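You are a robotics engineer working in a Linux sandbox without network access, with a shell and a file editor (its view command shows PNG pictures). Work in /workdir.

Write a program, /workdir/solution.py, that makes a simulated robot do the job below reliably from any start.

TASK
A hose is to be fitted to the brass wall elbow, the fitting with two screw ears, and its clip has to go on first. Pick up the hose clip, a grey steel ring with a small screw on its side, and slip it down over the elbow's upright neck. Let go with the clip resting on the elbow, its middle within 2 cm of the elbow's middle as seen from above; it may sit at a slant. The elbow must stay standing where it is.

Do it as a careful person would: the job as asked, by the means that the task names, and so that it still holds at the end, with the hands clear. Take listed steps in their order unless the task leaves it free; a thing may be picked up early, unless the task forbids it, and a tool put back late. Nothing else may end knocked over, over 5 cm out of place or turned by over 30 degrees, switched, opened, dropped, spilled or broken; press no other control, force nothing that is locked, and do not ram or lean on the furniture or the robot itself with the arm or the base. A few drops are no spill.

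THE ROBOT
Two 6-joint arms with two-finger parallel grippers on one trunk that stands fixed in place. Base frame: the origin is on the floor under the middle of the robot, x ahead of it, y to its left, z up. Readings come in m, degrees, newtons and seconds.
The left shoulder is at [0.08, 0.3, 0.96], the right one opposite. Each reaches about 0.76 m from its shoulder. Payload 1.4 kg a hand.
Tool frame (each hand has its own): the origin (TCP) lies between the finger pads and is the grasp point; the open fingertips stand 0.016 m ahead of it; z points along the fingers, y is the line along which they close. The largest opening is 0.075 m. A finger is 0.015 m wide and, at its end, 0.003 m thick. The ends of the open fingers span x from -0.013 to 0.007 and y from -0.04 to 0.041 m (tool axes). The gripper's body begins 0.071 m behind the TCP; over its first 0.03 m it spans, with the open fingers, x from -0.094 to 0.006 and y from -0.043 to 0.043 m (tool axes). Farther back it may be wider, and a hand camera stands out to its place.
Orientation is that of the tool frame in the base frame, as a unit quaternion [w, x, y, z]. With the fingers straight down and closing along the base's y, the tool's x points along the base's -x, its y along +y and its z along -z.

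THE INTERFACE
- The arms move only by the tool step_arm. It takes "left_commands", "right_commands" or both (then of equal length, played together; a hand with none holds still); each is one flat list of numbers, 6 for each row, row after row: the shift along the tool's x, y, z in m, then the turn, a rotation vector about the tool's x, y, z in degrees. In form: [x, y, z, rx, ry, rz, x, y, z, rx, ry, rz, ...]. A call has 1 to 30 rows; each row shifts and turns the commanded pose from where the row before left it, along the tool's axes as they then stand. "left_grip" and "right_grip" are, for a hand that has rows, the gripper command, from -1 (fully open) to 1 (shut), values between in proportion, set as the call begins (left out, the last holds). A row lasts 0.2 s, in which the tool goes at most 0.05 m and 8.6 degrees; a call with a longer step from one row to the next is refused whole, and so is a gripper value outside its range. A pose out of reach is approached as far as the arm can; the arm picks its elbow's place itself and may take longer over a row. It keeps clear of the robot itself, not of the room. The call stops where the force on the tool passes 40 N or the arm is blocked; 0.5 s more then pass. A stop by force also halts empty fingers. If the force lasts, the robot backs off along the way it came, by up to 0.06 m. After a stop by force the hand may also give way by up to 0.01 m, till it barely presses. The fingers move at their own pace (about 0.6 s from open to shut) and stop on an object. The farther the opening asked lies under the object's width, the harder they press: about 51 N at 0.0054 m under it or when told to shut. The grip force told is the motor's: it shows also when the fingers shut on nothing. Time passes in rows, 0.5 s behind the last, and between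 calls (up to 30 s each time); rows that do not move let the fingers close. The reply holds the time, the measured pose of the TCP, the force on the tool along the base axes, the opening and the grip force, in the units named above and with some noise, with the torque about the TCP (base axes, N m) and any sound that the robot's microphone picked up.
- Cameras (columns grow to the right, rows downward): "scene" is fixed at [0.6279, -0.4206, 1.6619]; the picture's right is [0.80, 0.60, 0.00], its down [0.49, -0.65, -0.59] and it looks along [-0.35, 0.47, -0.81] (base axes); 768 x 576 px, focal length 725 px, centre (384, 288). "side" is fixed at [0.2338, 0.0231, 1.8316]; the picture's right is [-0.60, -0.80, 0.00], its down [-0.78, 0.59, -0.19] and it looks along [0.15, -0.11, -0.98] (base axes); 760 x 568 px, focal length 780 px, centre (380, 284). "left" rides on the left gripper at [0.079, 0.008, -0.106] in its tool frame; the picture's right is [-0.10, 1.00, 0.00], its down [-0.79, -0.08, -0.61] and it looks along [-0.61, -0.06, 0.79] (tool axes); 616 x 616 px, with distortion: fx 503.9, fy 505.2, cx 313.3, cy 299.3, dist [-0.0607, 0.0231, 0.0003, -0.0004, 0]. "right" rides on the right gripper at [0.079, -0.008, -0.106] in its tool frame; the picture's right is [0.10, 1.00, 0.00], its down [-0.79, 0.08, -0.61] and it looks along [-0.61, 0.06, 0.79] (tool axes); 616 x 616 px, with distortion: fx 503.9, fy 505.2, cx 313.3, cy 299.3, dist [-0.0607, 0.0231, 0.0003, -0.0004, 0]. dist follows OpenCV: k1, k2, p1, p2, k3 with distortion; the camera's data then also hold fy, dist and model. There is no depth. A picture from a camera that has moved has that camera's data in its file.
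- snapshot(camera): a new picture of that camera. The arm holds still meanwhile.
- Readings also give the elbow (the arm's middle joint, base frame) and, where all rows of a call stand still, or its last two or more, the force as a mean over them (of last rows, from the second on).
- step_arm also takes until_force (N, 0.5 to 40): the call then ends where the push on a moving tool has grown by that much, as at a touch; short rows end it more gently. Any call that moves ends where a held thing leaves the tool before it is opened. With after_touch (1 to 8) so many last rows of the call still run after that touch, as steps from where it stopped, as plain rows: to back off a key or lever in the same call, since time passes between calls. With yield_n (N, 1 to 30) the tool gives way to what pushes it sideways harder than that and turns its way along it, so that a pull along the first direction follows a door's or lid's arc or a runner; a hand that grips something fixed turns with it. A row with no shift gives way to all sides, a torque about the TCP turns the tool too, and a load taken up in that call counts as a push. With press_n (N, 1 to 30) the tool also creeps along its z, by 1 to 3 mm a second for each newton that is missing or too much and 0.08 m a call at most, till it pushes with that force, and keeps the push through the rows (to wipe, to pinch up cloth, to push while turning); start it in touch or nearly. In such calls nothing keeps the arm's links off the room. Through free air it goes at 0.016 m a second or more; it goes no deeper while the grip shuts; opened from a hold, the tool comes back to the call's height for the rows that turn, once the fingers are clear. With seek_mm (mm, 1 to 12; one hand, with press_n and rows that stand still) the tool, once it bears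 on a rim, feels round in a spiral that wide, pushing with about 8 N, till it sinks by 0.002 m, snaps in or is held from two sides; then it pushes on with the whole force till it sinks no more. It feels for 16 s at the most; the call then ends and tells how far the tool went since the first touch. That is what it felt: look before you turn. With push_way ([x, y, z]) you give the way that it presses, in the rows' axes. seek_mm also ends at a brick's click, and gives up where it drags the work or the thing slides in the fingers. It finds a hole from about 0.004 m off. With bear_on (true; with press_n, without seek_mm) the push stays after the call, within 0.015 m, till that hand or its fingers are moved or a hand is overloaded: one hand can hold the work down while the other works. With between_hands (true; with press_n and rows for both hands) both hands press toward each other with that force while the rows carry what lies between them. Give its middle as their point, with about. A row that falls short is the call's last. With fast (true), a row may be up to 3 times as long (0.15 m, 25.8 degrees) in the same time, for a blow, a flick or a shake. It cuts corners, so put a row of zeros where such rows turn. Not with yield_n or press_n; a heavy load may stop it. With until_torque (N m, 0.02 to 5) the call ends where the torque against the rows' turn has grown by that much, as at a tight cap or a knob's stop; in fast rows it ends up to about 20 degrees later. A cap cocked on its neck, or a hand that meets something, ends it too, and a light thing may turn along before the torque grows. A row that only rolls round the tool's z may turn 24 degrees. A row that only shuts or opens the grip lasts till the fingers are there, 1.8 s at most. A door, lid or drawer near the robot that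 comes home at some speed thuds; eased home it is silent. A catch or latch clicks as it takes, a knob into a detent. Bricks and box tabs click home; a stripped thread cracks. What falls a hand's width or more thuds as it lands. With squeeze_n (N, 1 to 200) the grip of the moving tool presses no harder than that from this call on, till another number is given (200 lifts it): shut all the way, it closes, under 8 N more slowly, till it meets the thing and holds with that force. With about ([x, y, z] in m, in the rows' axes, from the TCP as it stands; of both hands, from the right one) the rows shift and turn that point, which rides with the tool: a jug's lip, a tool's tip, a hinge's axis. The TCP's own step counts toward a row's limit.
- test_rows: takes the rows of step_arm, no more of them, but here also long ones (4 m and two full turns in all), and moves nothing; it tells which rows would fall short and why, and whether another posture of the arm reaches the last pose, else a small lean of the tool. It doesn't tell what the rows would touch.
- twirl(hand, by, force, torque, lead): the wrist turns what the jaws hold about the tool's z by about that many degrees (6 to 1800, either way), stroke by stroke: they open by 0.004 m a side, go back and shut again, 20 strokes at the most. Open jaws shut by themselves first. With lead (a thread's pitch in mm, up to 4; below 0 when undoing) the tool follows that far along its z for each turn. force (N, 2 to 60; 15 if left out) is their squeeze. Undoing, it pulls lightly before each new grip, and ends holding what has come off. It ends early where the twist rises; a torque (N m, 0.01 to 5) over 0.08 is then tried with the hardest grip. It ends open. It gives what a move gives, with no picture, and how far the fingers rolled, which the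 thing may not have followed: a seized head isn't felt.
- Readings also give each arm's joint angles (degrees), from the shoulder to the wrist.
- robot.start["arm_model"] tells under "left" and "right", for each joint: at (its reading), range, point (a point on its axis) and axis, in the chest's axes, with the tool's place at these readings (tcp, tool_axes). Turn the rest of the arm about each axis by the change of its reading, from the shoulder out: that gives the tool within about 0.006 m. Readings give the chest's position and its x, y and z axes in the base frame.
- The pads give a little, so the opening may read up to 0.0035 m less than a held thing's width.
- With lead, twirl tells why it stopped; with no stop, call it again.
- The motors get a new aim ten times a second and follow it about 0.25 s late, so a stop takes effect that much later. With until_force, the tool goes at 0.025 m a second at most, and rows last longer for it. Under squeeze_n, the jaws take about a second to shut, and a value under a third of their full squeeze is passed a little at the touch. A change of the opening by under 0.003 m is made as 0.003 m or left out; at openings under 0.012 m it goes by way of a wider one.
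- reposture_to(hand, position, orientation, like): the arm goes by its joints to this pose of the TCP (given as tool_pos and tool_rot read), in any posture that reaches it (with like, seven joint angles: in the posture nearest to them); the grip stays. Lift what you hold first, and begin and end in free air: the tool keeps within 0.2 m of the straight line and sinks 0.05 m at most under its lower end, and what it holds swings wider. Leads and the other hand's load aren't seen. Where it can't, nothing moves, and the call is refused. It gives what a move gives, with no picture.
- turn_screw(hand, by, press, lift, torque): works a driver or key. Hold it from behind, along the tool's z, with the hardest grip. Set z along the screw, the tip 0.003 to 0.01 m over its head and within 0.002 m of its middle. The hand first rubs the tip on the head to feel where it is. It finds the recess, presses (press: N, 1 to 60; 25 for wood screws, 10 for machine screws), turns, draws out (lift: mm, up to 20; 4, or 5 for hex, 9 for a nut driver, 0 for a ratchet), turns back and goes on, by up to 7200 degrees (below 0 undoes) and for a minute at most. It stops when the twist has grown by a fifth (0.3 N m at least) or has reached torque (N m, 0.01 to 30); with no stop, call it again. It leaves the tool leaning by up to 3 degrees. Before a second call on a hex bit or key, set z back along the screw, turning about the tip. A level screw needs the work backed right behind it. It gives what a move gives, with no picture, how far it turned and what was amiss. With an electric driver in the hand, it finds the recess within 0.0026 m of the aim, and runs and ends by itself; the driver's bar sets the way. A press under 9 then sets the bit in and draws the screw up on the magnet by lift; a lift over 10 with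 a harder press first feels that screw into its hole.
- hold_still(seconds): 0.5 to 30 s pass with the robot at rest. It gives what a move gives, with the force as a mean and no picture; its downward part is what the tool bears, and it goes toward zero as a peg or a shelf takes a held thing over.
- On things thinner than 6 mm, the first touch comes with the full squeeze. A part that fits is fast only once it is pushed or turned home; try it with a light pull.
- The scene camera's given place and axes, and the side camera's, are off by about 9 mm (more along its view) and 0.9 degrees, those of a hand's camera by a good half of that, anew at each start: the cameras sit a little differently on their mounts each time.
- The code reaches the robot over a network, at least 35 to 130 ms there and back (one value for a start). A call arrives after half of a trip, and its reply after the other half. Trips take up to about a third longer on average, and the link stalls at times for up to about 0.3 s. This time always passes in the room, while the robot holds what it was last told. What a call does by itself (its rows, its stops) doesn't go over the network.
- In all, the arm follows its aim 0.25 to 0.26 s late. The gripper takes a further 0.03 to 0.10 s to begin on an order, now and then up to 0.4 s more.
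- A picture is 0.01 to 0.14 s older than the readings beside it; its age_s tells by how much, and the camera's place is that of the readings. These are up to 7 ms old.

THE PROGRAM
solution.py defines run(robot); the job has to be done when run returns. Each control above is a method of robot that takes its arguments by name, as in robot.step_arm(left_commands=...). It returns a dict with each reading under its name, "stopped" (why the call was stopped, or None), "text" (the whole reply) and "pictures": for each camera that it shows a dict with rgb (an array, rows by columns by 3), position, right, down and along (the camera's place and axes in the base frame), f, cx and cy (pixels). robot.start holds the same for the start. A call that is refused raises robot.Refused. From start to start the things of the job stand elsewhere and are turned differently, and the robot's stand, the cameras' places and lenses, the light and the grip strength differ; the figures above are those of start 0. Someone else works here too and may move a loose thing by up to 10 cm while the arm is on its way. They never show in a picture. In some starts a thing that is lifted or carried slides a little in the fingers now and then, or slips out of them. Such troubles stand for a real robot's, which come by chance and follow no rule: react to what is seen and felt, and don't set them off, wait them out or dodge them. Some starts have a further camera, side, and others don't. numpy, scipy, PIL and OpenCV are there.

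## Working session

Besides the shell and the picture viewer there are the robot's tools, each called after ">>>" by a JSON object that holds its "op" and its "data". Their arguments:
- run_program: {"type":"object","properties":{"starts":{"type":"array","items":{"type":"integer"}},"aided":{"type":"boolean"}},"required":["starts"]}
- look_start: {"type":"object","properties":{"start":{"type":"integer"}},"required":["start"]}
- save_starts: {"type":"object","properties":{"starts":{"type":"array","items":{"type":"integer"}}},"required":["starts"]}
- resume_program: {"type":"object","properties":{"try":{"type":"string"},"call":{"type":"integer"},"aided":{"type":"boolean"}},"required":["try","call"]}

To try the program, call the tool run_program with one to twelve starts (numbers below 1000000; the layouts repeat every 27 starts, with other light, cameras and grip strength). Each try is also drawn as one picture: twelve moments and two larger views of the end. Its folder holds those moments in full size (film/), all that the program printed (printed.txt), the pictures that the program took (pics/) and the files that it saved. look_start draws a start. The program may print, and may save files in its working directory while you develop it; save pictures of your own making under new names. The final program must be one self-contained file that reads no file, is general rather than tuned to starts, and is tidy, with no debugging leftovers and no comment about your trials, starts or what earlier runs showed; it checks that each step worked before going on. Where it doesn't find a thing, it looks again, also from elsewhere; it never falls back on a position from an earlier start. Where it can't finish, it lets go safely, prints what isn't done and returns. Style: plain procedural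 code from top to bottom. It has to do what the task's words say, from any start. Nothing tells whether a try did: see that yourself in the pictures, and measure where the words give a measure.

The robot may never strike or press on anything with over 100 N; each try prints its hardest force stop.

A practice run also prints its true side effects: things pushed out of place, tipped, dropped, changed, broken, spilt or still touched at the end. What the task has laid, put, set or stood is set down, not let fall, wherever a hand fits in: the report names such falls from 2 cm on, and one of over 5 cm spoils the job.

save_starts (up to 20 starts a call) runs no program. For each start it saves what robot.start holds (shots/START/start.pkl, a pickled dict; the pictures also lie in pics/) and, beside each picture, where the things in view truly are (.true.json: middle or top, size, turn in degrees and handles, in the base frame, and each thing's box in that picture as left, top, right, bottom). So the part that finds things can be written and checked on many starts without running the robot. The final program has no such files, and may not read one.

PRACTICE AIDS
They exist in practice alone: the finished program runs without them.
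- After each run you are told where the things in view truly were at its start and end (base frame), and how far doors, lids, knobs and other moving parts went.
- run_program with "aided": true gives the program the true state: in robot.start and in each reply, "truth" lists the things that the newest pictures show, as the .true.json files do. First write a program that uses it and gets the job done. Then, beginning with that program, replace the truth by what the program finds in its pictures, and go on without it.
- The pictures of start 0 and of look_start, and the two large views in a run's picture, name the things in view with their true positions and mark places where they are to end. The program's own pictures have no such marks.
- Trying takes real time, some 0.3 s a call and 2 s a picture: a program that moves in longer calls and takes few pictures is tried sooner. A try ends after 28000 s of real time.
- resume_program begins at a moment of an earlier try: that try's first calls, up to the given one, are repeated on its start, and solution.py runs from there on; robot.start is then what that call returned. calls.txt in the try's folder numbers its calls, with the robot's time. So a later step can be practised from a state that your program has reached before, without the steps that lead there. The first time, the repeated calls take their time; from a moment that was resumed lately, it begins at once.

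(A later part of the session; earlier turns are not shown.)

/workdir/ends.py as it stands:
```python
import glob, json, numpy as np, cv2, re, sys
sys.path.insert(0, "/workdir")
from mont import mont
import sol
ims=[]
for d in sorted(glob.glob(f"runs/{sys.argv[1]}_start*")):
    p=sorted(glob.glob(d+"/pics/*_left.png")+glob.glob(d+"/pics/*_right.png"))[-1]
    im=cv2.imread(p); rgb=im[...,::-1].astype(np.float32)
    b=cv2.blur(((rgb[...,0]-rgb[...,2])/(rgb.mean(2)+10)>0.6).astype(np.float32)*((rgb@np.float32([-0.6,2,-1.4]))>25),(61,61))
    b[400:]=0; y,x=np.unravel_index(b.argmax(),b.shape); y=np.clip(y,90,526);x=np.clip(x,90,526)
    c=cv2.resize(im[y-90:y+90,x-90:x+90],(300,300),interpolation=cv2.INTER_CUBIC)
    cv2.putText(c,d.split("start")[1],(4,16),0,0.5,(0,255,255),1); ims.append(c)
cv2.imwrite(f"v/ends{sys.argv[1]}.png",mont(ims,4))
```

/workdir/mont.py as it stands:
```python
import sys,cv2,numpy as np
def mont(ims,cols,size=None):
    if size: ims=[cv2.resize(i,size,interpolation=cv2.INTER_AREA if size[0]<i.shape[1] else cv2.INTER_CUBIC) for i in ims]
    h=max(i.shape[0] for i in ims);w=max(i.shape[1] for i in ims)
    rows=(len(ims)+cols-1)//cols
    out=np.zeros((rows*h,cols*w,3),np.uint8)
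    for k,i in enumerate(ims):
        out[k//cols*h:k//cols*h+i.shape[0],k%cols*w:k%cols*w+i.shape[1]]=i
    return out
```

>>> {"op": "run_program", "data": {"starts": [429,430,431,1001,1002,1003,1004,1005,1006,1007,1008,1009], "aided": false}}

```text
start 429: the program ran to its end; ended at 108 s after 59 calls; force stops 0; side effects: none; picture: runs/037_start429/film.png
truly, at the start (base frame, m): hose clip middle [0.617, -0.084, 0.906], turned -106.0 degrees; round brass wall elbow middle [0.545, -0.19, 0.917], turned -67.0 degrees; left door of the right cupboard middle [0.429, -0.251, 0.505], turned to 0.0 degrees (shut 0.0, open 108.0); right door of the left cupboard middle [0.429, 0.151, 0.505], turned to 0.0 degrees (shut 0.0, open 108.0); copper coupling middle [0.701, -0.138, 0.909], turned -67.0 degrees; hand brush middle [0.6, 0.35, 0.553], turned -86.0 degrees; copper coupling middle [0.689, -0.103, 0.909], turned -113.0 degrees; copper coupling middle [0.725, -0.194, 0.909], turned -90.0 degrees; tee bin middle [0.735, 0.375, 0.926], turned -90.0 degrees; copper coupling middle [0.723, -0.17, 0.909], turned 178.0 degrees; copper coupling middle [0.707, -0.109, 0.909], turned -111.0 degrees; copper coupling middle [0.724, -0.147, 0.909], turned -90.0 degrees
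truly, at the end (base frame, m): hose clip middle [0.545, -0.186, 0.918], turned -136.0 degrees; round brass wall elbow middle [0.545, -0.19, 0.917], turned -67.0 degrees
truly, parts that move: left door of the right cupboard turns from 0 (shut) to 108 (open) degrees: 0 at the start, 0 to 0 on the way, 0 at the end; right door of the left cupboard turns from 0 (shut) to 108 (open) degrees: 0 at the start, 0 to 0 on the way, 0 at the end
Reaching for the clip with the right hand.
The clip rests round the neck, 3 mm off its middle.
Done.

start 430: the program ran to its end; ended at 100 s after 65 calls; force stops 0; side effects: none; picture: runs/037_start430/film.png
truly, at the start (base frame, m): hose clip middle [0.449, 0.055, 0.906], turned -64.0 degrees; round brass wall elbow middle [0.447, 0.127, 0.917], turned 79.0 degrees; short copper tube middle [0.466, -0.645, 0.912], turned -92.0 degrees; right door of the left cupboard middle [0.379, 0.251, 0.505], turned to 0.0 degrees (shut 0.0, open 108.0); tube tray middle [0.48, -0.66, 0.911], turned -90.0 degrees; left door of the right cupboard middle [0.379, -0.151, 0.505], turned to 0.0 degrees (shut 0.0, open 108.0); long copper tube middle [0.494, -0.666, 0.912], turned -89.0 degrees; tee bin middle [0.685, 0.475, 0.926], turned -90.0 degrees; copper coupling middle [0.675, -0.094, 0.909], turned -90.0 degrees; long copper tube middle [0.522, -0.66, 0.912], turned -90.0 degrees; copper coupling middle [0.673, -0.07, 0.909], turned 178.0 degrees; copper coupling middle [0.651, -0.038, 0.909], turned -67.0 degrees; copper coupling middle [0.71, -0.144, 0.909], turned -93.0 degrees; copper coupling middle [0.697, -0.097, 0.909], turned -71.0 degrees; copper slip coupling middle [0.668, 0.047, 0.909],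 turned -110.0 degrees; copper coupling middle [0.685, 0.071, 0.909], turned -176.0 degrees
truly, at the end (base frame, m): hose clip middle [0.441, 0.123, 0.916], turned -35.0 degrees; round brass wall elbow middle [0.447, 0.127, 0.917], turned 79.0 degrees; short copper tube middle [0.466, -0.645, 0.912], turned -92.0 degrees; short copper tube middle [0.438, -0.68, 0.912], turned -88.0 degrees; tube tray middle [0.48, -0.66, 0.911], turned -90.0 degrees; long copper tube middle [0.522, -0.66, 0.912], turned -90.0 degrees; scale power key middle [0.685, -0.38, 0.947], slid to -0.0 (shut 0.0, open 0.002); tare key middle [0.685, -0.425, 0.947], slid to -0.0 (shut 0.0, open 0.002); tee bin middle [0.685, 0.475, 0.926], turned -90.0 degrees
truly, parts that move: right door of the left cupboard turns from 0 (shut) to 108 (open) degrees: 0 at the start, 0 to 0 on the way, 0 at the end; left door of the right cupboard turns from 0 (shut) to 108 (open) degrees: 0 at the start, 0 to 0 on the way, 0 at the end; scale power key slides from 0 (shut) to 2 (open) mm: -0 at the start, -0 to -0 on the way, -0 at the end; tare key slides from 0 (shut) to 2 (open) mm: -0 at the start, -0 to -0 on the way, -0 at the end
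Reaching for the clip with the left hand.
The clip is not where it was, or the way to it is blocked.
Reaching for the clip with the left hand.
The clip rests round the neck, 3 mm off its middle.
Done.

start 431: the program ran to its end; ended at 125 s after 65 calls; force stops 0; side effects: none; picture: runs/037_start431/film.png
truly, at the start (base frame, m): hose clip middle [0.574, 0.037, 0.906], turned -44.0 degrees; round brass wall elbow middle [0.489, 0.125, 0.917], turned -147.0 degrees; short copper tube middle [0.566, -0.645, 0.912], turned -92.0 degrees; right door of the left cupboard middle [0.479, 0.251, 0.505], turned to 0.0 degrees (shut 0.0, open 108.0); scale power key middle [0.785, -0.38, 0.947], slid to -0.0 (shut 0.0, open 0.002); tube tray middle [0.58, -0.66, 0.911], turned -90.0 degrees; short copper tube middle [0.538, -0.68, 0.912], turned -88.0 degrees; tare key middle [0.785, -0.425, 0.947], slid to -0.0 (shut 0.0, open 0.002); long copper tube middle [0.594, -0.666, 0.912], turned -89.0 degrees; left door of the right cupboard middle [0.479, -0.151, 0.505], turned to 0.0 degrees (shut 0.0, open 108.0); long copper tube middle [0.622, -0.66, 0.912], turned -90.0 degrees; tee bin middle [0.785, 0.475, 0.926], turned -90.0 degrees; sample key middle [0.785, -0.472, 0.947], slid to -0.0 (shut 0.0, open 0.002); copper coupling middle [0.775, -0.094, 0.909], turned -90.0 degrees; copper coupling middle [0.773, -0.07, 0.909], turned 178.0 degrees; copper coupling middle [0.751, -0.038, 0.909], turned -67.0 degrees
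truly, at the end (base frame, m): hose clip middle [0.488, 0.118, 0.917], turned -22.0 degrees; round brass wall elbow middle [0.488, 0.125, 0.917], turned -148.0 degrees; short copper tube middle [0.566, -0.645, 0.912], turned -92.0 degrees; short copper tube middle [0.538, -0.68, 0.912], turned -88.0 degrees; tube tray middle [0.58, -0.66, 0.911], turned -90.0 degrees
truly, parts that move: right door of the left cupboard turns from 0 (shut) to 108 (open) degrees: 0 at the start, 0 to 0 on the way, 0 at the end; scale power key slides from 0 (shut) to 2 (open) mm: -0 at the start, -0 to -0 on the way, -0 at the end; tare key slides from 0 (shut) to 2 (open) mm: -0 at the start, -0 to -0 on the way, -0 at the end; left door of the right cupboard turns from 0 (shut) to 108 (open) degrees: 0 at the start, 0 to 0 on the way, 0 at the end; sample key slides from 0 (shut) to 2 (open) mm: -0 at the start, -0 to -0 on the way, -0 at the end
Reaching for the clip with the right hand.
The clip rests round the neck, 1 mm off its middle.
Done.

start 1001: the program ran to its end; ended at 101 s after 71 calls; force stops 0; side effects: none; picture: runs/037_start1001/film.png
truly, at the start (base frame, m): hose clip middle [0.538, 0.034, 0.906], turned 168.0 degrees; round brass wall elbow middle [0.556, 0.17, 0.917], turned 163.0 degrees; right door of the left cupboard middle [0.429, 0.251, 0.505], turned to 0.0 degrees (shut 0.0, open 108.0); short copper tube middle [0.516, -0.645, 0.912], turned -92.0 degrees; tube tray middle [0.53, -0.66, 0.911], turned -90.0 degrees; left door of the right cupboard middle [0.429, -0.151, 0.505], turned to 0.0 degrees (shut 0.0, open 108.0); long copper tube middle [0.544, -0.666, 0.912], turned -89.0 degrees; scale power key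 middle [0.735, -0.38, 0.947], slid to -0.0 (shut 0.0, open 0.002); long copper tube middle [0.572, -0.66, 0.912], turned -90.0 degrees
truly, at the end (base frame, m): hose clip middle [0.556, 0.171, 0.92], turned 164.0 degrees; round brass wall elbow middle [0.557, 0.17, 0.917], turned 162.0 degrees; short copper tube middle [0.516, -0.645, 0.912], turned -92.0 degrees; short copper tube middle [0.488, -0.68, 0.912], turned -88.0 degrees; tube tray middle [0.53, -0.66, 0.911], turned -90.0 degrees; long copper tube middle [0.544, -0.666, 0.912], turned -89.0 degrees; long copper tube middle [0.572, -0.66, 0.912], turned -90.0 degrees
truly, parts that move: right door of the left cupboard turns from 0 (shut) to 108 (open) degrees: 0 at the start, 0 to 0 on the way, 0 at the end; left door of the right cupboard turns from 0 (shut) to 108 (open) degrees: 0 at the start, 0 to 0 on the way, 0 at the end; scale power key slides from 0 (shut) to 2 (open) mm: -0 at the start, -0 to -0 on the way, -0 at the end
Reaching for the clip with the left hand.
The clip is not where it was, or the way to it is blocked.
Reaching for the clip with the left hand.
The clip rests round the neck, 3 mm off its middle.
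Done.

start 1002: the program ran to its end; ended at 89 s after 55 calls; force stops 0; side effects: none; picture: runs/037_start1002/film.png
truly, at the start (base frame, m): hose clip middle [0.472, 0.122, 0.906], turned -79.0 degrees; round brass wall elbow middle [0.617, 0.194, 0.917], turned -7.0 degrees; right door of the left cupboard middle [0.429, 0.251, 0.505], turned to 0.0 degrees (shut 0.0, open 108.0); short copper tube middle [0.516, -0.645, 0.912], turned -92.0 degrees; short copper tube middle [0.488, -0.68, 0.912], turned -88.0 degrees; tube tray middle [0.53, -0.66, 0.911], turned -90.0 degrees; left door of the right cupboard middle [0.429, -0.151, 0.505], turned to 0.0 degrees (shut 0.0, open 108.0); long copper tube middle [0.544, -0.666, 0.912], turned -89.0 degrees; scale power key middle [0.735, -0.38, 0.947], slid to -0.0 (shut 0.0, open 0.002); long copper tube middle [0.572, -0.66, 0.912], turned -90.0 degrees
truly, at the end (base frame, m): hose clip middle [0.614, 0.197, 0.919], turned -87.0 degrees; round brass wall elbow middle [0.617, 0.194, 0.917], turned -7.0 degrees; short copper tube middle [0.516, -0.645, 0.912], turned -92.0 degrees; short copper tube middle [0.488, -0.68, 0.912], turned -88.0 degrees; tube tray middle [0.53, -0.66, 0.911], turned -90.0 degrees; long copper tube middle [0.544, -0.666, 0.912], turned -89.0 degrees; long copper tube middle [0.572, -0.66, 0.912], turned -90.0 degrees
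truly, parts that move: right door of the left cupboard turns from 0 (shut) to 108 (open) degrees: 0 at the start, 0 to 0 on the way, 0 at the end; left door of the right cupboard turns from 0 (shut) to 108 (open) degrees: 0 at the start, 0 to 0 on the way, 0 at the end; scale power key slides from 0 (shut) to 2 (open) mm: -0 at the start, -0 to -0 on the way, -0 at the end
Reaching for the clip with the left hand.
The clip rests round the neck, 1 mm off its middle.
Done.

start 1003: the program ran to its end; ended at 86 s after 58 calls; force stops 0; side effects: none; picture: runs/037_start1003/film.png
truly, at the start (base frame, m): hose clip middle [0.589, -0.034, 0.906], turned 151.0 degrees; round brass wall elbow middle [0.488, 0.18, 0.917], turned -40.0 degrees; left door of the right cupboard middle [0.479, -0.201, 0.505], turned to 0.0 degrees (shut 0.0, open 108.0); right door of the left cupboard middle [0.479, 0.201, 0.505], turned to 0.0 degrees (shut 0.0, open 108.0); tee bin middle [0.785, 0.425, 0.926], turned -90.0 degrees; copper coupling middle [0.775, -0.144, 0.909], turned -90.0 degrees; copper coupling middle [0.751, -0.088, 0.909], turned -67.0 degrees; copper coupling middle [0.773, -0.12, 0.909], turned 178.0 degrees; copper coupling middle [0.739, -0.053, 0.909], turned -113.0 degrees; copper coupling middle [0.81, -0.194, 0.909], turned -93.0 degrees; copper coupling middle [0.774, -0.097, 0.909], turned -90.0 degrees; copper coupling middle [0.797, -0.147, 0.909], turned -71.0 degrees; copper coupling middle [0.757, -0.059, 0.909], turned -111.0 degrees; copper slip coupling middle [0.819, -0.167, 0.909], turned -163.0 degrees; copper coupling middle [0.775, -0.066, 0.909], turned -112.0 degrees; copper coupling middle [0.816, -0.144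, 0.909], turned -73.0 degrees
truly, at the end (base frame, m): hose clip middle [0.489, 0.187, 0.917], turned 168.0 degrees; round brass wall elbow middle [0.488, 0.181, 0.917], turned -40.0 degrees
truly, parts that move: left door of the right cupboard turns from 0 (shut) to 108 (open) degrees: 0 at the start, 0 to 0 on the way, 0 at the end; right door of the left cupboard turns from 0 (shut) to 108 (open) degrees: 0 at the start, 0 to 0 on the way, 0 at the end
Reaching for the clip with the left hand.
The clip rests round the neck, 3 mm off its middle.
Done.

start 1004: the program ran to its end; ended at 89 s after 62 calls; force stops 0; side effects: none; picture: runs/037_start1004/film.png
truly, at the start (base frame, m): hose clip middle [0.653, -0.308, 0.906], turned -169.0 degrees; round brass wall elbow middle [0.591, -0.084, 0.917], turned -114.0 degrees; left door of the right cupboard middle [0.479, -0.201, 0.505], turned to 0.0 degrees (shut 0.0, open 108.0); right door of the left cupboard middle [0.479, 0.201, 0.505], turned to 0.0 degrees (shut 0.0, open 108.0); tee bin middle [0.785, 0.425, 0.926], turned -90.0 degrees; copper coupling middle [0.775, -0.144, 0.909], turned -90.0 degrees; scale power key middle [0.785, -0.43, 0.947], slid to -0.0 (shut 0.0, open 0.002); copper coupling middle [0.751, -0.088, 0.909], turned -67.0 degrees; copper coupling middle [0.773, -0.12, 0.909], turned 178.0 degrees; copper coupling middle [0.739, -0.053, 0.909], turned -113.0 degrees; copper coupling middle [0.81, -0.194, 0.909], turned -93.0 degrees; copper coupling middle [0.774, -0.097, 0.909], turned -90.0 degrees; copper coupling middle [0.797, -0.147, 0.909], turned -71.0 degrees; tare key middle [0.785, -0.475, 0.947], slid to -0.0 (shut 0.0, open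 0.002); copper coupling middle [0.757, -0.059, 0.909], turned -111.0 degrees; copper slip coupling middle [0.819, -0.167, 0.909], turned -163.0 degrees
truly, at the end (base frame, m): hose clip middle [0.592, -0.082, 0.92], turned -156.0 degrees; round brass wall elbow middle [0.59, -0.084, 0.917], turned -114.0 degrees
truly, parts that move: left door of the right cupboard turns from 0 (shut) to 108 (open) degrees: 0 at the start, 0 to 0 on the way, 0 at the end; right door of the left cupboard turns from 0 (shut) to 108 (open) degrees: 0 at the start, 0 to 0 on the way, 0 at the end; scale power key slides from 0 (shut) to 2 (open) mm: -0 at the start, -0 to -0 on the way, -0 at the end; tare key slides from 0 (shut) to 2 (open) mm: -0 at the start, -0 to -0 on the way, -0 at the end; sample key slides from 0 (shut) to 2 (open) mm: -0 at the start, -0 to -0 on the way, -0 at the end
Reaching for the clip with the right hand.
The clip rests round the neck, 1 mm off its middle.
Done.

start 1005: the program ran to its end; ended at 99 s after 62 calls; force stops 0; side effects: none; picture: runs/037_start1005/film.png
truly, at the start (base frame, m): hose clip middle [0.623, -0.291, 0.906], turned 97.0 degrees; round brass wall elbow middle [0.505, -0.058, 0.917], turned -136.0 degrees; left door of the right cupboard middle [0.429, -0.251, 0.505], turned to 0.0 degrees (shut 0.0, open 108.0); right door of the left cupboard middle [0.429, 0.151, 0.505], turned to 0.0 degrees (shut 0.0, open 108.0); copper coupling middle [0.701, -0.138, 0.909], turned -67.0 degrees; copper coupling middle [0.689, -0.103, 0.909], turned -113.0 degrees; copper coupling middle [0.725, -0.194, 0.909], turned -90.0 degrees; hand brush middle [0.6, 0.35, 0.553], turned -86.0 degrees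; copper coupling middle [0.723, -0.17, 0.909], turned 178.0 degrees; copper coupling middle [0.707, -0.109, 0.909], turned -111.0 degrees; copper coupling middle [0.724, -0.147, 0.909], turned -90.0 degrees
truly, at the end (base frame, m): hose clip middle [0.509, -0.057, 0.918], turned 139.0 degrees; round brass wall elbow middle [0.504, -0.058, 0.917], turned -136.0 degrees
truly, parts that move: left door of the right cupboard turns from 0 (shut) to 108 (open) degrees: 0 at the start, 0 to 0 on the way, 0 at the end; right door of the left cupboard turns from 0 (shut) to 108 (open) degrees: 0 at the start, 0 to 0 on the way, 0 at the end; scale power key slides from 0 (shut) to 2 (open) mm: -0 at the start, -0 to -0 on the way, -0 at the end
Reaching for the clip with the right hand.
The clip is not where it was, or the way to it is blocked.
Reaching for the clip with the right hand.
The clip rests round the neck, 1 mm off its middle.
Done.

start 1006: the program ran to its end; ended at 108 s after 68 calls; force stops 0; side effects: none; picture: runs/037_start1006/film.png
truly, at the start (base frame, m): hose clip middle [0.543, -0.098, 0.906], turned 2.0 degrees; round brass wall elbow middle [0.481, -0.014, 0.917], turned -12.0 degrees; left door of the right cupboard middle [0.429, -0.251, 0.505], turned to 0.0 degrees (shut 0.0, open 108.0); right door of the left cupboard middle [0.429, 0.151, 0.505], turned to 0.0 degrees (shut 0.0, open 108.0); copper coupling middle [0.701, -0.138, 0.909], turned -67.0 degrees; copper coupling middle [0.689, -0.103, 0.909], turned -113.0 degrees; copper coupling middle [0.725, -0.194, 0.909], turned -90.0 degrees; copper coupling middle [0.723, -0.17, 0.909], turned 178.0 degrees; copper coupling middle [0.724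, -0.147, 0.909], turned -90.0 degrees; copper coupling middle [0.707, -0.109, 0.909], turned -111.0 degrees
truly, at the end (base frame, m): hose clip middle [0.485, -0.013, 0.918], turned 56.0 degrees; round brass wall elbow middle [0.481, -0.013, 0.917], turned -12.0 degrees; bench rag middle [0.516, 0.708, 0.901], its own corners [[0.413, 0.842, 0.901], [0.409, 0.585, 0.901], [0.611, 0.578, 0.901], [0.616, 0.834, 0.902]], 100% lying open
truly, parts that move: left door of the right cupboard turns from 0 (shut) to 108 (open) degrees: 0 at the start, 0 to 0 on the way, 0 at the end; right door of the left cupboard turns from 0 (shut) to 108 (open) degrees: 0 at the start, 0 to 0 on the way, 0 at the end
Reaching for the clip with the right hand.
The clip rests round the neck, 1 mm off its middle.
Done.

start 1007: the program ran to its end; ended at 134 s after 95 calls; force stops 0; side effects: none; picture: runs/037_start1007/film.png
truly, at the start (base frame, m): hose clip middle [0.58, -0.024, 0.906], turned 97.0 degrees; round brass wall elbow middle [0.484, 0.005, 0.917], turned 105.0 degrees; left door of the right cupboard middle [0.429, -0.201, 0.505], turned to 0.0 degrees (shut 0.0, open 108.0); right door of the left cupboard middle [0.429, 0.201, 0.505], turned to 0.0 degrees (shut 0.0, open 108.0); copper coupling middle [0.725, -0.144, 0.909], turned -90.0 degrees; copper coupling middle [0.701, -0.088, 0.909], turned -67.0 degrees
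truly, at the end (base frame, m): hose clip middle [0.486, 0.004, 0.92], turned 86.0 degrees; round brass wall elbow middle [0.484, 0.005, 0.917], turned 105.0 degrees; short copper tube middle [0.516, -0.695, 0.912], turned -92.0 degrees; short copper tube middle [0.488, -0.73, 0.912], turned -88.0 degrees
truly, parts that move: left door of the right cupboard turns from 0 (shut) to 108 (open) degrees: 0 at the start, 0 to 0 on the way, 0 at the end; right door of the left cupboard turns from 0 (shut) to 108 (open) degrees: 0 at the start, 0 to 0 on the way, 0 at the end
Reaching for the clip with the right hand.
The clip is not in the fingers.
Reaching for the clip with the right hand.
The clip rests round the neck, 1 mm off its middle.
Done.

start 1008: the program ran to its end; ended at 89 s after 61 calls; force stops 0; side effects: none; picture: runs/037_start1008/film.png
truly, at the start (base frame, m): hose clip middle [0.492, 0.077, 0.906], turned 139.0 degrees; round brass wall elbow middle [0.606, 0.266, 0.917], turned 149.0 degrees; right door of the left cupboard middle [0.479, 0.201, 0.505], turned to 0.0 degrees (shut 0.0, open 108.0); left door of the right cupboard middle [0.479, -0.201, 0.505], turned to 0.0 degrees (shut 0.0, open 108.0); copper coupling middle [0.775, -0.144, 0.909], turned -90.0 degrees; tee bin middle [0.785, 0.425, 0.926], turned -90.0 degrees; scale power key middle [0.785, -0.43, 0.947], slid to -0.0 (shut 0.0, open 0.002); copper coupling middle [0.751, -0.088, 0.909], turned -67.0 degrees; copper coupling middle [0.773, -0.12, 0.909], turned 178.0 degrees; copper coupling middle [0.739, -0.053, 0.909], turned -113.0 degrees; copper coupling middle [0.81, -0.194, 0.909], turned -93.0 degrees; copper coupling middle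 [0.774, -0.097, 0.909], turned -90.0 degrees; copper coupling middle [0.797, -0.147, 0.909], turned -71.0 degrees; tare key middle [0.785, -0.475, 0.947], slid to -0.0 (shut 0.0, open 0.002); copper coupling middle [0.757, -0.059, 0.909], turned -111.0 degrees; copper slip coupling middle [0.819, -0.167, 0.909], turned -163.0 degrees
truly, at the end (base frame, m): hose clip middle [0.605, 0.267, 0.919], turned -179.0 degrees; round brass wall elbow middle [0.606, 0.266, 0.917], turned 149.0 degrees
truly, parts that move: right door of the left cupboard turns from 0 (shut) to 108 (open) degrees: 0 at the start, 0 to 0 on the way, 0 at the end; left door of the right cupboard turns from 0 (shut) to 108 (open) degrees: 0 at the start, 0 to 0 on the way, 0 at the end; scale power key slides from 0 (shut) to 2 (open) mm: -0 at the start, -0 to -0 on the way, -0 at the end; tare key slides from 0 (shut) to 2 (open) mm: -0 at the start, -0 to -0 on the way, -0 at the end; sample key slides from 0 (shut) to 2 (open) mm: -0 at the start, -0 to -0 on the way, -0 at the end
Reaching for the clip with the left hand.
The clip rests round the neck, 1 mm off its middle.
Done.

start 1009: the program ran to its end; ended at 84 s after 54 calls; force stops 0; side effects: none; picture: runs/037_start1009/film.png
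truly, at the start (base frame, m): hose clip middle [0.46, -0.267, 0.906], turned -53.0 degrees; round brass wall elbow middle [0.438, 0.036, 0.917], turned 96.0 degrees; left door of the right cupboard middle [0.429, -0.201, 0.505], turned to 0.0 degrees (shut 0.0, open 108.0); right door of the left cupboard middle [0.429, 0.201, 0.505], turned to 0.0 degrees (shut 0.0, open 108.0); copper coupling middle [0.725, -0.144, 0.909], turned -90.0 degrees; copper coupling middle [0.701, -0.088, 0.909], turned -67.0 degrees; short copper tube middle [0.516, -0.695, 0.912], turned -92.0 degrees
truly, at the end (base frame, m): hose clip middle [0.432, 0.033, 0.917], turned -39.0 degrees; round brass wall elbow middle [0.438, 0.037, 0.917], turned 96.0 degrees; short copper tube middle [0.516, -0.695, 0.912], turned -92.0 degrees
truly, parts that move: left door of the right cupboard turns from 0 (shut) to 108 (open) degrees: 0 at the start, 0 to 0 on the way, 0 at the end; right door of the left cupboard turns from 0 (shut) to 108 (open) degrees: 0 at the start, 0 to 0 on the way, 0 at the end; scale power key slides from 0 (shut) to 2 (open) mm: -0 at the start, -0 to -0 on the way, -0 at the end
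Reaching for the clip with the right hand.
The clip rests round the neck, 1 mm off its middle.
Done.
```

>>> {"op": "run_program", "data": {"starts": [1010,1011,1012,1013,1014,1015,1016,1017,1018,1019,1020,1021], "aided": false}}

```text
start 1010: the program ran to its end; ended at 110 s after 68 calls; force stops 0; side effects: none; picture: runs/038_start1010/film.png
truly, at the start (base frame, m): hose clip middle [0.579, -0.073, 0.906], turned -3.0 degrees; round brass wall elbow middle [0.5, 0.121, 0.917], turned -158.0 degrees; left door of the right cupboard middle [0.429, -0.201, 0.505], turned to 0.0 degrees (shut 0.0, open 108.0); right door of the left cupboard middle [0.429, 0.201, 0.505], turned to 0.0 degrees (shut 0.0, open 108.0); copper coupling middle [0.725, -0.144, 0.909], turned -90.0 degrees; copper coupling middle [0.701, -0.088, 0.909], turned -67.0 degrees; tee bin middle [0.735, 0.425, 0.926], turned -90.0 degrees
truly, at the end (base frame, m): hose clip middle [0.5, 0.116, 0.917], turned -25.0 degrees; round brass wall elbow middle [0.501, 0.122, 0.917], turned -157.0 degrees; short copper tube middle [0.516, -0.695, 0.912], turned -92.0 degrees
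truly, parts that move: left door of the right cupboard turns from 0 (shut) to 108 (open) degrees: 0 at the start, 0 to 0 on the way, 0 at the end; right door of the left cupboard turns from 0 (shut) to 108 (open) degrees: 0 at the start, 0 to 0 on the way, 0 at the end; scale power key slides from 0 (shut) to 2 (open) mm: -0 at the start, -0 to -0 on the way, -0 at the end
Reaching for the clip with the right hand.
The clip rests round the neck, 1 mm off its middle.
Done.

start 1011: the program ran to its end; ended at 91 s after 68 calls; force stops 0; side effects: none; picture: runs/038_start1011/film.png
truly, at the start (base frame, m): hose clip middle [0.571, -0.162, 0.906], turned -41.0 degrees; round brass wall elbow middle [0.543, -0.065, 0.917], turned 107.0 degrees; left door of the right cupboard middle [0.429, -0.201, 0.505], turned to 0.0 degrees (shut 0.0, open 108.0); right door of the left cupboard middle [0.429, 0.201, 0.505], turned to 0.0 degrees (shut 0.0, open 108.0); copper coupling middle [0.725, -0.144, 0.909], turned -90.0 degrees; tee bin middle [0.735, 0.425, 0.926], turned -90.0 degrees; copper coupling middle [0.701, -0.088, 0.909], turned -67.0 degrees; short copper tube middle [0.516, -0.695, 0.912], turned -92.0 degrees
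truly, at the end (base frame, m): hose clip middle [0.539, -0.07, 0.917], turned -43.0 degrees; round brass wall elbow middle [0.543, -0.065, 0.917], turned 107.0 degrees; short copper tube middle [0.516, -0.695, 0.912], turned -92.0 degrees
truly, parts that move: left door of the right cupboard turns from 0 (shut) to 108 (open) degrees: 0 at the start, 0 to 0 on the way, 0 at the end; right door of the left cupboard turns from 0 (shut) to 108 (open) degrees: 0 at the start, 0 to 0 on the way, 0 at the end; scale power key slides from 0 (shut) to 2 (open) mm: -0 at the start, -0 to -0 on the way, -0 at the end
Reaching for the clip with the right hand.
The clip rests round the neck, 2 mm off its middle.
Done.

start 1012: the program ran to its end; ended at 97 s after 63 calls; force stops 0; side effects: none; picture: runs/038_start1012/film.png
truly, at the start (base frame, m): hose clip middle [0.524, -0.189, 0.906], turned 172.0 degrees; round brass wall elbow middle [0.501, 0.092, 0.917], turned 91.0 degrees; left door of the right cupboard middle [0.429, -0.201, 0.505], turned to 0.0 degrees (shut 0.0, open 108.0); right door of the left cupboard middle [0.429, 0.201, 0.505], turned to 0.0 degrees (shut 0.0, open 108.0); copper coupling middle [0.725, -0.144, 0.909], turned -90.0 degrees; copper coupling middle [0.701, -0.088, 0.909], turned -67.0 degrees; tee bin middle [0.735, 0.425, 0.926], turned -90.0 degrees; short copper tube middle [0.516, -0.695, 0.912], turned -92.0 degrees
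truly, at the end (base frame, m): hose clip middle [0.495, 0.096, 0.917], turned -135.0 degrees; round brass wall elbow middle [0.501, 0.092, 0.917], turned 90.0 degrees; short copper tube middle [0.516, -0.695, 0.912], turned -92.0 degrees
truly, parts that move: left door of the right cupboard turns from 0 (shut) to 108 (open) degrees: 0 at the start, 0 to 0 on the way, 0 at the end; right door of the left cupboard turns from 0 (shut) to 108 (open) degrees: 0 at the start, 0 to 0 on the way, 0 at the end
Reaching for the clip with the right hand.
The clip rests round the neck, 2 mm off its middle.
Done.

start 1013: the program ran to its end; ended at 94 s after 70 calls; force stops 0; side effects: none; picture: runs/038_start1013/film.png
truly, at the start (base frame, m): hose clip middle [0.641, -0.187, 0.906], turned 176.0 degrees; round brass wall elbow middle [0.551, -0.141, 0.917], turned -152.0 degrees; left door of the right cupboard middle [0.479, -0.201, 0.505], turned to 0.0 degrees (shut 0.0, open 108.0); right door of the left cupboard middle [0.479, 0.201, 0.505], turned to 0.0 degrees (shut 0.0, open 108.0); tee bin middle [0.785, 0.425, 0.926], turned -90.0 degrees; copper coupling middle [0.775, -0.144, 0.909], turned -90.0 degrees; copper coupling middle [0.751, -0.088, 0.909], turned -67.0 degrees; scale power key middle [0.785, -0.43, 0.947], slid to -0.0 (shut 0.0, open 0.002); copper coupling middle [0.773, -0.12, 0.909], turned 178.0 degrees; copper coupling middle [0.739, -0.053, 0.909], turned -113.0 degrees; copper coupling middle [0.81, -0.194, 0.909], turned -93.0 degrees; copper coupling middle [0.774, -0.097, 0.909], turned -90.0 degrees; copper coupling middle [0.797, -0.147, 0.909], turned -71.0 degrees; tare key middle [0.785, -0.475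, 0.947], slid to -0.0 (shut 0.0, open 0.002); copper coupling middle [0.757, -0.059, 0.909], turned -111.0 degrees; short copper tube middle [0.566, -0.695, 0.912], turned -92.0 degrees
truly, at the end (base frame, m): hose clip middle [0.551, -0.14, 0.92], turned -165.0 degrees; round brass wall elbow middle [0.551, -0.141, 0.917], turned -152.0 degrees
truly, parts that move: left door of the right cupboard turns from 0 (shut) to 108 (open) degrees: 0 at the start, 0 to 0 on the way, 0 at the end; right door of the left cupboard turns from 0 (shut) to 108 (open) degrees: 0 at the start, 0 to 0 on the way, 0 at the end; scale power key slides from 0 (shut) to 2 (open) mm: -0 at the start, -0 to -0 on the way, -0 at the end; tare key slides from 0 (shut) to 2 (open) mm: -0 at the start, -0 to -0 on the way, -0 at the end
Reaching for the clip with the right hand.
The clip rests round the neck, 1 mm off its middle.
Done.

start 1014: the program ran to its end; ended at 106 s after 59 calls; force stops 0; side effects: none; picture: runs/038_start1014/film.png
truly, at the start (base frame, m): hose clip middle [0.573, -0.066, 0.906], turned -130.0 degrees; round brass wall elbow middle [0.498, 0.077, 0.917], turned 46.0 degrees; left door of the right cupboard middle [0.429, -0.201, 0.505], turned to 0.0 degrees (shut 0.0, open 108.0); right door of the left cupboard middle [0.429, 0.201, 0.505], turned to 0.0 degrees (shut 0.0, open 108.0); tee bin middle [0.735, 0.425, 0.926], turned -90.0 degrees; copper coupling middle [0.725, -0.144, 0.909], turned -90.0 degrees; copper coupling middle [0.701, -0.088, 0.909], turned -67.0 degrees
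truly, at the end (base frame, m): hose clip middle [0.494, 0.082, 0.916], turned -140.0 degrees; round brass wall elbow middle [0.498, 0.077, 0.917], turned 45.0 degrees; short copper tube middle [0.516, -0.695, 0.912], turned -92.0 degrees
truly, parts that move: left door of the right cupboard turns from 0 (shut) to 108 (open) degrees: 0 at the start, 0 to 0 on the way, 0 at the end; right door of the left cupboard turns from 0 (shut) to 108 (open) degrees: 0 at the start, 0 to 0 on the way, 0 at the end
Reaching for the clip with the right hand.
The clip rests round the neck, 0 mm off its middle.
Done.

start 1015: the program ran to its end; ended at 105 s after 68 calls; force stops 0; side effects: none; picture: runs/038_start1015/film.png
truly, at the start (base frame, m): hose clip middle [0.567, -0.044, 0.906], turned 75.0 degrees; round brass wall elbow middle [0.623, 0.172, 0.917], turned 69.0 degrees; right door of the left cupboard middle [0.429, 0.251, 0.505], turned to 0.0 degrees (shut 0.0, open 108.0); tube tray middle [0.53, -0.66, 0.911], turned -90.0 degrees; left door of the right cupboard middle [0.429, -0.151, 0.505], turned to 0.0 degrees (shut 0.0, open 108.0); long copper tube middle [0.544, -0.666, 0.912], turned -89.0 degrees; scale power key middle [0.735, -0.38, 0.947], slid to -0.0 (shut 0.0, open 0.002); long copper tube middle [0.572, -0.66, 0.912], turned -90.0 degrees
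truly, at the end (base frame, m): hose clip middle [0.624, 0.171, 0.92], turned 59.0 degrees; round brass wall elbow middle [0.624, 0.172, 0.917], turned 69.0 degrees; short copper tube middle [0.516, -0.645, 0.912], turned -92.0 degrees; short copper tube middle [0.488, -0.68, 0.912], turned -88.0 degrees; tube tray middle [0.53, -0.66, 0.911], turned -90.0 degrees; long copper tube middle [0.544, -0.666, 0.912], turned -89.0 degrees; long copper tube middle [0.572, -0.66, 0.912], turned -90.0 degrees
truly, parts that move: right door of the left cupboard turns from 0 (shut) to 108 (open) degrees: 0 at the start, 0 to 0 on the way, 0 at the end; left door of the right cupboard turns from 0 (shut) to 108 (open) degrees: 0 at the start, 0 to 0 on the way, 0 at the end; scale power key slides from 0 (shut) to 2 (open) mm: -0 at the start, -0 to -0 on the way, -0 at the end; tare key slides from 0 (shut) to 2 (open) mm: -0 at the start, -0 to -0 on the way, -0 at the end
Reaching for the clip with the left hand.
The clip is not where it was, or the way to it is blocked.
Reaching for the clip with the left hand.
The clip rests round the neck, 0 mm off its middle.
Done.

start 1016: the program ran to its end; ended at 88 s after 59 calls; force stops 0; side effects: none; picture: runs/038_start1016/film.png
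truly, at the start (base frame, m): hose clip middle [0.564, -0.268, 0.906], turned 36.0 degrees; round brass wall elbow middle [0.46, -0.245, 0.917], turned -130.0 degrees; left door of the right cupboard middle [0.429, -0.201, 0.505], turned to 0.0 degrees (shut 0.0, open 108.0); right door of the left cupboard middle [0.429, 0.201, 0.505], turned to 0.0 degrees (shut 0.0, open 108.0); copper coupling middle [0.725, -0.144, 0.909], turned -90.0 degrees; tee bin middle [0.735, 0.425, 0.926], turned -90.0 degrees; copper coupling middle [0.701, -0.088, 0.909], turned -67.0 degrees; short copper tube middle [0.516, -0.695, 0.912], turned -92.0 degrees
truly, at the end (base frame, m): hose clip middle [0.465, -0.25, 0.916], turned 53.0 degrees; round brass wall elbow middle [0.461, -0.245, 0.917], turned -130.0 degrees; short copper tube middle [0.516, -0.695, 0.912], turned -92.0 degrees
truly, parts that move: left door of the right cupboard turns from 0 (shut) to 108 (open) degrees: 0 at the start, 0 to 0 on the way, 0 at the end; right door of the left cupboard turns from 0 (shut) to 108 (open) degrees: 0 at the start, 0 to 0 on the way, 0 at the end; scale power key slides from 0 (shut) to 2 (open) mm: -0 at the start, -0 to -0 on the way, -0 at the end; tare key slides from 0 (shut) to 2 (open) mm: -0 at the start, -0 to -0 on the way, -0 at the end
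Reaching for the clip with the right hand.
The clip rests round the neck, 1 mm off its middle.
Done.

start 1017: the program ran to its end; ended at 91 s after 63 calls; force stops 0; side effects: none; picture: runs/038_start1017/film.png
truly, at the start (base frame, m): hose clip middle [0.57, -0.022, 0.906], turned 130.0 degrees; round brass wall elbow middle [0.442, 0.07, 0.917], turned 167.0 degrees; left door of the right cupboard middle [0.429, -0.201, 0.505], turned to 0.0 degrees (shut 0.0, open 108.0); right door of the left cupboard middle [0.429, 0.201, 0.505], turned to 0.0 degrees (shut 0.0, open 108.0); copper coupling middle [0.725, -0.144, 0.909], turned -90.0 degrees; copper coupling middle [0.701, -0.088, 0.909], turned -67.0 degrees; short copper tube middle [0.516, -0.695, 0.912], turned -92.0 degrees; tee bin middle [0.735, 0.425, 0.926], turned -90.0 degrees
truly, at the end (base frame, m): hose clip middle [0.443, 0.071, 0.92], turned 151.0 degrees; round brass wall elbow middle [0.442, 0.07, 0.917], turned 167.0 degrees; short copper tube middle [0.516, -0.695, 0.912], turned -92.0 degrees
truly, parts that move: left door of the right cupboard turns from 0 (shut) to 108 (open) degrees: 0 at the start, 0 to 0 on the way, 0 at the end; right door of the left cupboard turns from 0 (shut) to 108 (open) degrees: 0 at the start, 0 to 0 on the way, 0 at the end
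Reaching for the clip with the right hand.
The clip rests round the neck, 1 mm off its middle.
Done.

start 1018: the program ran to its end; ended at 90 s after 67 calls; force stops 0; side effects: none; picture: runs/038_start1018/film.png
truly, at the start (base frame, m): hose clip middle [0.511, -0.243, 0.906], turned -179.0 degrees; round brass wall elbow middle [0.48, -0.076, 0.917], turned -154.0 degrees; left door of the right cupboard middle [0.429, -0.251, 0.505], turned to 0.0 degrees (shut 0.0, open 108.0); right door of the left cupboard middle [0.429, 0.151, 0.505], turned to 0.0 degrees (shut 0.0, open 108.0); copper coupling middle [0.701, -0.138, 0.909], turned -67.0 degrees; copper coupling middle [0.689, -0.103, 0.909], turned -113.0 degrees; copper coupling middle [0.725, -0.194, 0.909], turned -90.0 degrees; copper coupling middle [0.723, -0.17, 0.909], turned 178.0 degrees; tee bin middle [0.735, 0.375, 0.926], turned -90.0 degrees; copper coupling middle [0.707, -0.109, 0.909], turned -111.0 degrees; copper coupling middle [0.724, -0.147, 0.909], turned -90.0 degrees
truly, at the end (base frame, m): hose clip middle [0.478, -0.075, 0.92], turned -143.0 degrees; round brass wall elbow middle [0.479, -0.076, 0.917], turned -155.0 degrees; bench rag middle [0.516, 0.708, 0.901], its own corners [[0.413, 0.842, 0.901], [0.409, 0.585, 0.901], [0.611, 0.578, 0.901], [0.616, 0.834, 0.902]], 100% lying open
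truly, parts that move: left door of the right cupboard turns from 0 (shut) to 108 (open) degrees: 0 at the start, 0 to 0 on the way, 0 at the end; right door of the left cupboard turns from 0 (shut) to 108 (open) degrees: 0 at the start, 0 to 0 on the way, 0 at the end
Reaching for the clip with the right hand.
The clip rests round the neck, 0 mm off its middle.
Done.

start 1019: the program ran to its end; ended at 89 s after 57 calls; force stops 0; side effects: none; picture: runs/038_start1019/film.png
truly, at the start (base frame, m): hose clip middle [0.433, -0.13, 0.906], turned -5.0 degrees; round brass wall elbow middle [0.536, -0.196, 0.917], turned -160.0 degrees; left door of the right cupboard middle [0.429, -0.201, 0.505], turned to 0.0 degrees (shut 0.0, open 108.0); right door of the left cupboard middle [0.429, 0.201, 0.505], turned to 0.0 degrees (shut 0.0, open 108.0); tee bin middle [0.735, 0.425, 0.926], turned -90.0 degrees; short copper tube middle [0.516, -0.695, 0.912], turned -92.0 degrees; copper coupling middle [0.725, -0.144, 0.909], turned -90.0 degrees; copper coupling middle [0.701, -0.088, 0.909], turned -67.0 degrees
truly, at the end (base frame, m): hose clip middle [0.534, -0.201, 0.917], turned -51.0 degrees; round brass wall elbow middle [0.536, -0.196, 0.917], turned -160.0 degrees; short copper tube middle [0.516, -0.695, 0.912], turned -92.0 degrees; short copper tube middle [0.488, -0.73, 0.912], turned -88.0 degrees
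truly, parts that move: left door of the right cupboard turns from 0 (shut) to 108 (open) degrees: 0 at the start, 0 to 0 on the way, 0 at the end; right door of the left cupboard turns from 0 (shut) to 108 (open) degrees: 0 at the start, 0 to 0 on the way, 0 at the end
Reaching for the clip with the right hand.
The clip rests round the neck, 1 mm off its middle.
Done.

start 1020: the program ran to its end; ended at 77 s after 53 calls; force stops 0; side effects: none; picture: runs/038_start1020/film.png
truly, at the start (base frame, m): hose clip middle [0.439, 0.12, 0.906], turned -66.0 degrees; round brass wall elbow middle [0.6, 0.208, 0.917], turned -104.0 degrees; right door of the left cupboard middle [0.429, 0.251, 0.505], turned to 0.0 degrees (shut 0.0, open 108.0); left door of the right cupboard middle [0.429, -0.151, 0.505], turned to 0.0 degrees (shut 0.0, open 108.0); scale power key middle [0.735, -0.38, 0.947], slid to -0.0 (shut 0.0, open 0.002)
truly, at the end (base frame, m): hose clip middle [0.599, 0.207, 0.919], turned -73.0 degrees; round brass wall elbow middle [0.6, 0.208, 0.917], turned -104.0 degrees; short copper tube middle [0.516, -0.645, 0.912], turned -92.0 degrees; short copper tube middle [0.488, -0.68, 0.912], turned -88.0 degrees; tube tray middle [0.53, -0.66, 0.911], turned -90.0 degrees; long copper tube middle [0.544, -0.666, 0.912], turned -89.0 degrees; long copper tube middle [0.572, -0.66, 0.912], turned -90.0 degrees
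truly, parts that move: right door of the left cupboard turns from 0 (shut) to 108 (open) degrees: 0 at the start, 0 to 0 on the way, 0 at the end; left door of the right cupboard turns from 0 (shut) to 108 (open) degrees: 0 at the start, 0 to 0 on the way, 0 at the end; scale power key slides from 0 (shut) to 2 (open) mm: -0 at the start, -0 to -0 on the way, -0 at the end
Reaching for the clip with the left hand.
The clip rests round the neck, 2 mm off its middle.
Done.

start 1021: the program ran to its end; ended at 107 s after 72 calls; force stops 0; side effects: none; picture: runs/038_start1021/film.png
truly, at the start (base frame, m): hose clip middle [0.461, -0.11, 0.906], turned 27.0 degrees; round brass wall elbow middle [0.392, -0.073, 0.917], turned 79.0 degrees; copper coupling middle [0.651, -0.138, 0.909], turned -67.0 degrees; copper coupling middle [0.675, -0.194, 0.909], turned -90.0 degrees; tee bin middle [0.685, 0.375, 0.926], turned -90.0 degrees; copper coupling middle [0.639, -0.103, 0.909], turned -113.0 degrees; copper coupling middle [0.673, -0.17, 0.909], turned 178.0 degrees; left door of the right cupboard middle [0.379, -0.251, 0.505], turned to 0.0 degrees (shut 0.0, open 108.0); copper coupling middle [0.674, -0.147, 0.909], turned -90.0 degrees; copper coupling middle [0.657, -0.109, 0.909], turned -111.0 degrees; copper coupling middle [0.697, -0.197, 0.909], turned -71.0 degrees; copper coupling middle [0.71, -0.244, 0.909], turned -93.0 degrees; copper coupling middle [0.675, -0.116, 0.909], turned -112.0 degrees; right door of the left cupboard middle [0.379, 0.151, 0.505], turned to 0.0 degrees (shut 0.0, open 108.0); copper coupling middle [0.66, -0.08, 0.909], turned -109.0 degrees; copper slip coupling middle [0.719, -0.217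, 0.909], turned -163.0 degrees
truly, at the end (base frame, m): hose clip middle [0.389, -0.076, 0.919], turned 10.0 degrees; round brass wall elbow middle [0.391, -0.073, 0.917], turned 79.0 degrees; tee bin middle [0.685, 0.375, 0.926], turned -90.0 degrees; bench rag middle [0.466, 0.708, 0.901], its own corners [[0.363, 0.842, 0.901], [0.359, 0.585, 0.901], [0.561, 0.578, 0.901], [0.566, 0.834, 0.902]], 100% lying open; scale power key middle [0.685, -0.48, 0.947], slid to -0.0 (shut 0.0, open 0.002); copper coupling middle [0.675, -0.194, 0.909], turned -90.0 degrees; copper coupling middle [0.651, -0.138, 0.909], turned -67.0 degrees; copper coupling middle [0.673, -0.17, 0.909], turned 178.0 degrees; copper coupling middle [0.639, -0.103, 0.909], turned -113.0 degrees; tare key middle [0.685, -0.525, 0.947], slid to -0.0 (shut 0.0, open 0.002)
truly, parts that move: left door of the right cupboard turns from 0 (shut) to 108 (open) degrees: 0 at the start, 0 to 0 on the way, 0 at the end; right door of the left cupboard turns from 0 (shut) to 108 (open) degrees: 0 at the start, 0 to 0 on the way, 0 at the end; scale power key slides from 0 (shut) to 2 (open) mm: -0 at the start, -0 to -0 on the way, -0 at the end; tare key slides from 0 (shut) to 2 (open) mm: -0 at the start, -0 to -0 on the way, -0 at the end
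Reaching for the clip with the left hand.
The clip is not where it was, or the way to it is blocked.
Reaching for the clip with the left hand.
The clip rests round the neck, 2 mm off its middle.
Done.
```

```bash
cd /workdir && python3 ends.py 037 && python3 ends.py 038 && python3 -c "
import cv2,numpy as np
a=np.hstack([cv2.imread(f'v/ends{k}.png') for k in ('037','038')]); cv2.imwrite('v/ends_final.png',cv2.resize(a,None,fx=0.62,fy=0.62,interpolation=cv2.INTER_AREA))"; md5sum solution.py runs/037_start429/solution.py runs/038_start1021/solution.py
```

```text
e35008ef7f4dd1337993e63660463f6e  solution.py
e35008ef7f4dd1337993e63660463f6e  runs/037_start429/solution.py
e35008ef7f4dd1337993e63660463f6e  runs/038_start1021/solution.py
```

View /workdir/v/ends_final.png

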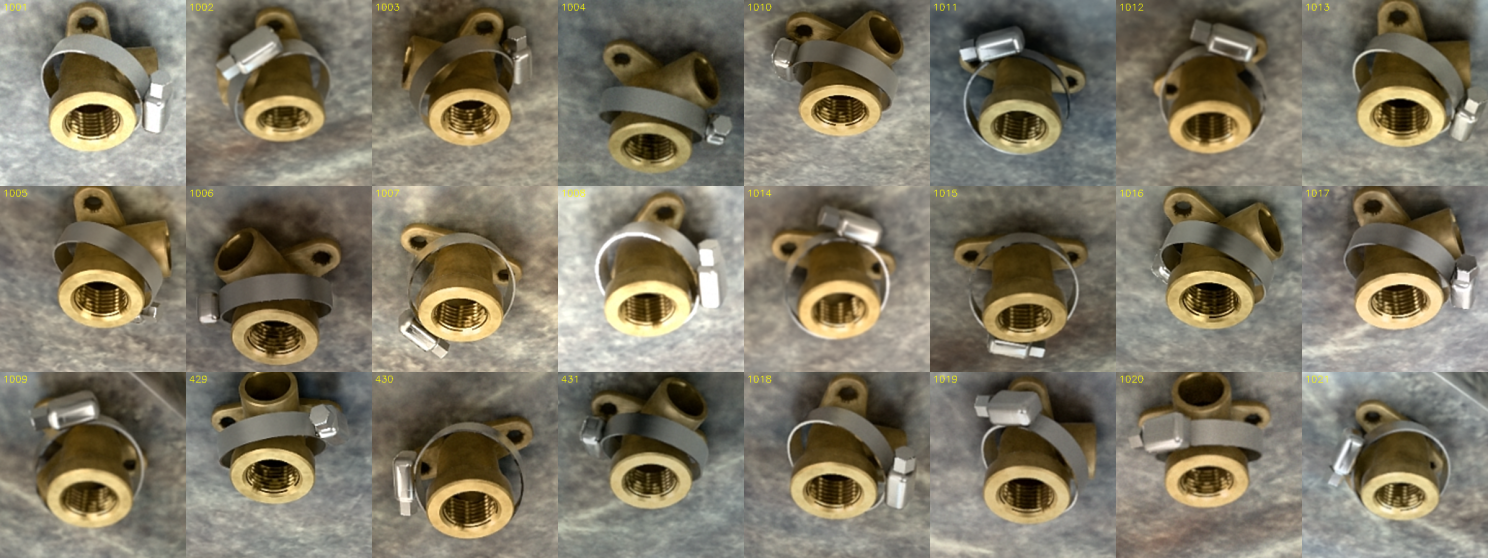

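```bash
cd /workdir && md5sum solution.py runs/038_start1021/solution.py && grep -c "not where it was" runs/03[78]_*/printed.txt | grep -v ":0"; grep -l -E "not in the fingers|setting it down|on its edge|hangs" runs/03[78]_*/printed.txt; sed -n 20,50p runs/037_start1007/calls.txt | paste -sd' '
```

```text
e35008ef7f4dd1337993e63660463f6e  solution.py
e35008ef7f4dd1337993e63660463f6e  runs/038_start1021/solution.py
runs/037_start1001/printed.txt:1
runs/037_start1005/printed.txt:1
runs/037_start430/printed.txt:1
runs/038_start1015/printed.txt:1
runs/038_start1021/printed.txt:1
runs/037_start1007/printed.txt
20 45.1 s snapshot 21 46.9 s step_arm 22 47.0 s snapshot 23 48.5 s step_arm 24 48.6 s snapshot 25 49.9 s step_arm 26 50.0 s snapshot 27 51.4 s step_arm 28 51.5 s snapshot 29 54.3 s step_arm 30 55.7 s hold_still 31 55.7 s snapshot 32 58.9 s step_arm 33 61.0 s hold_still 34 62.0 s step_arm 35 63.6 s step_arm 36 65.0 s step_arm 37 65.1 s snapshot 38 65.5 s snapshot 39 67.9 s step_arm 40 68.0 s snapshot 41 73.5 s step_arm 42 73.6 s snapshot 43 76.3 s step_arm 44 76.4 s snapshot 45 78.3 s step_arm 46 79.9 s step_arm 47 80.0 s snapshot 48 81.7 s step_arm 49 81.8 s snapshot 50 83.2 s step_arm
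```

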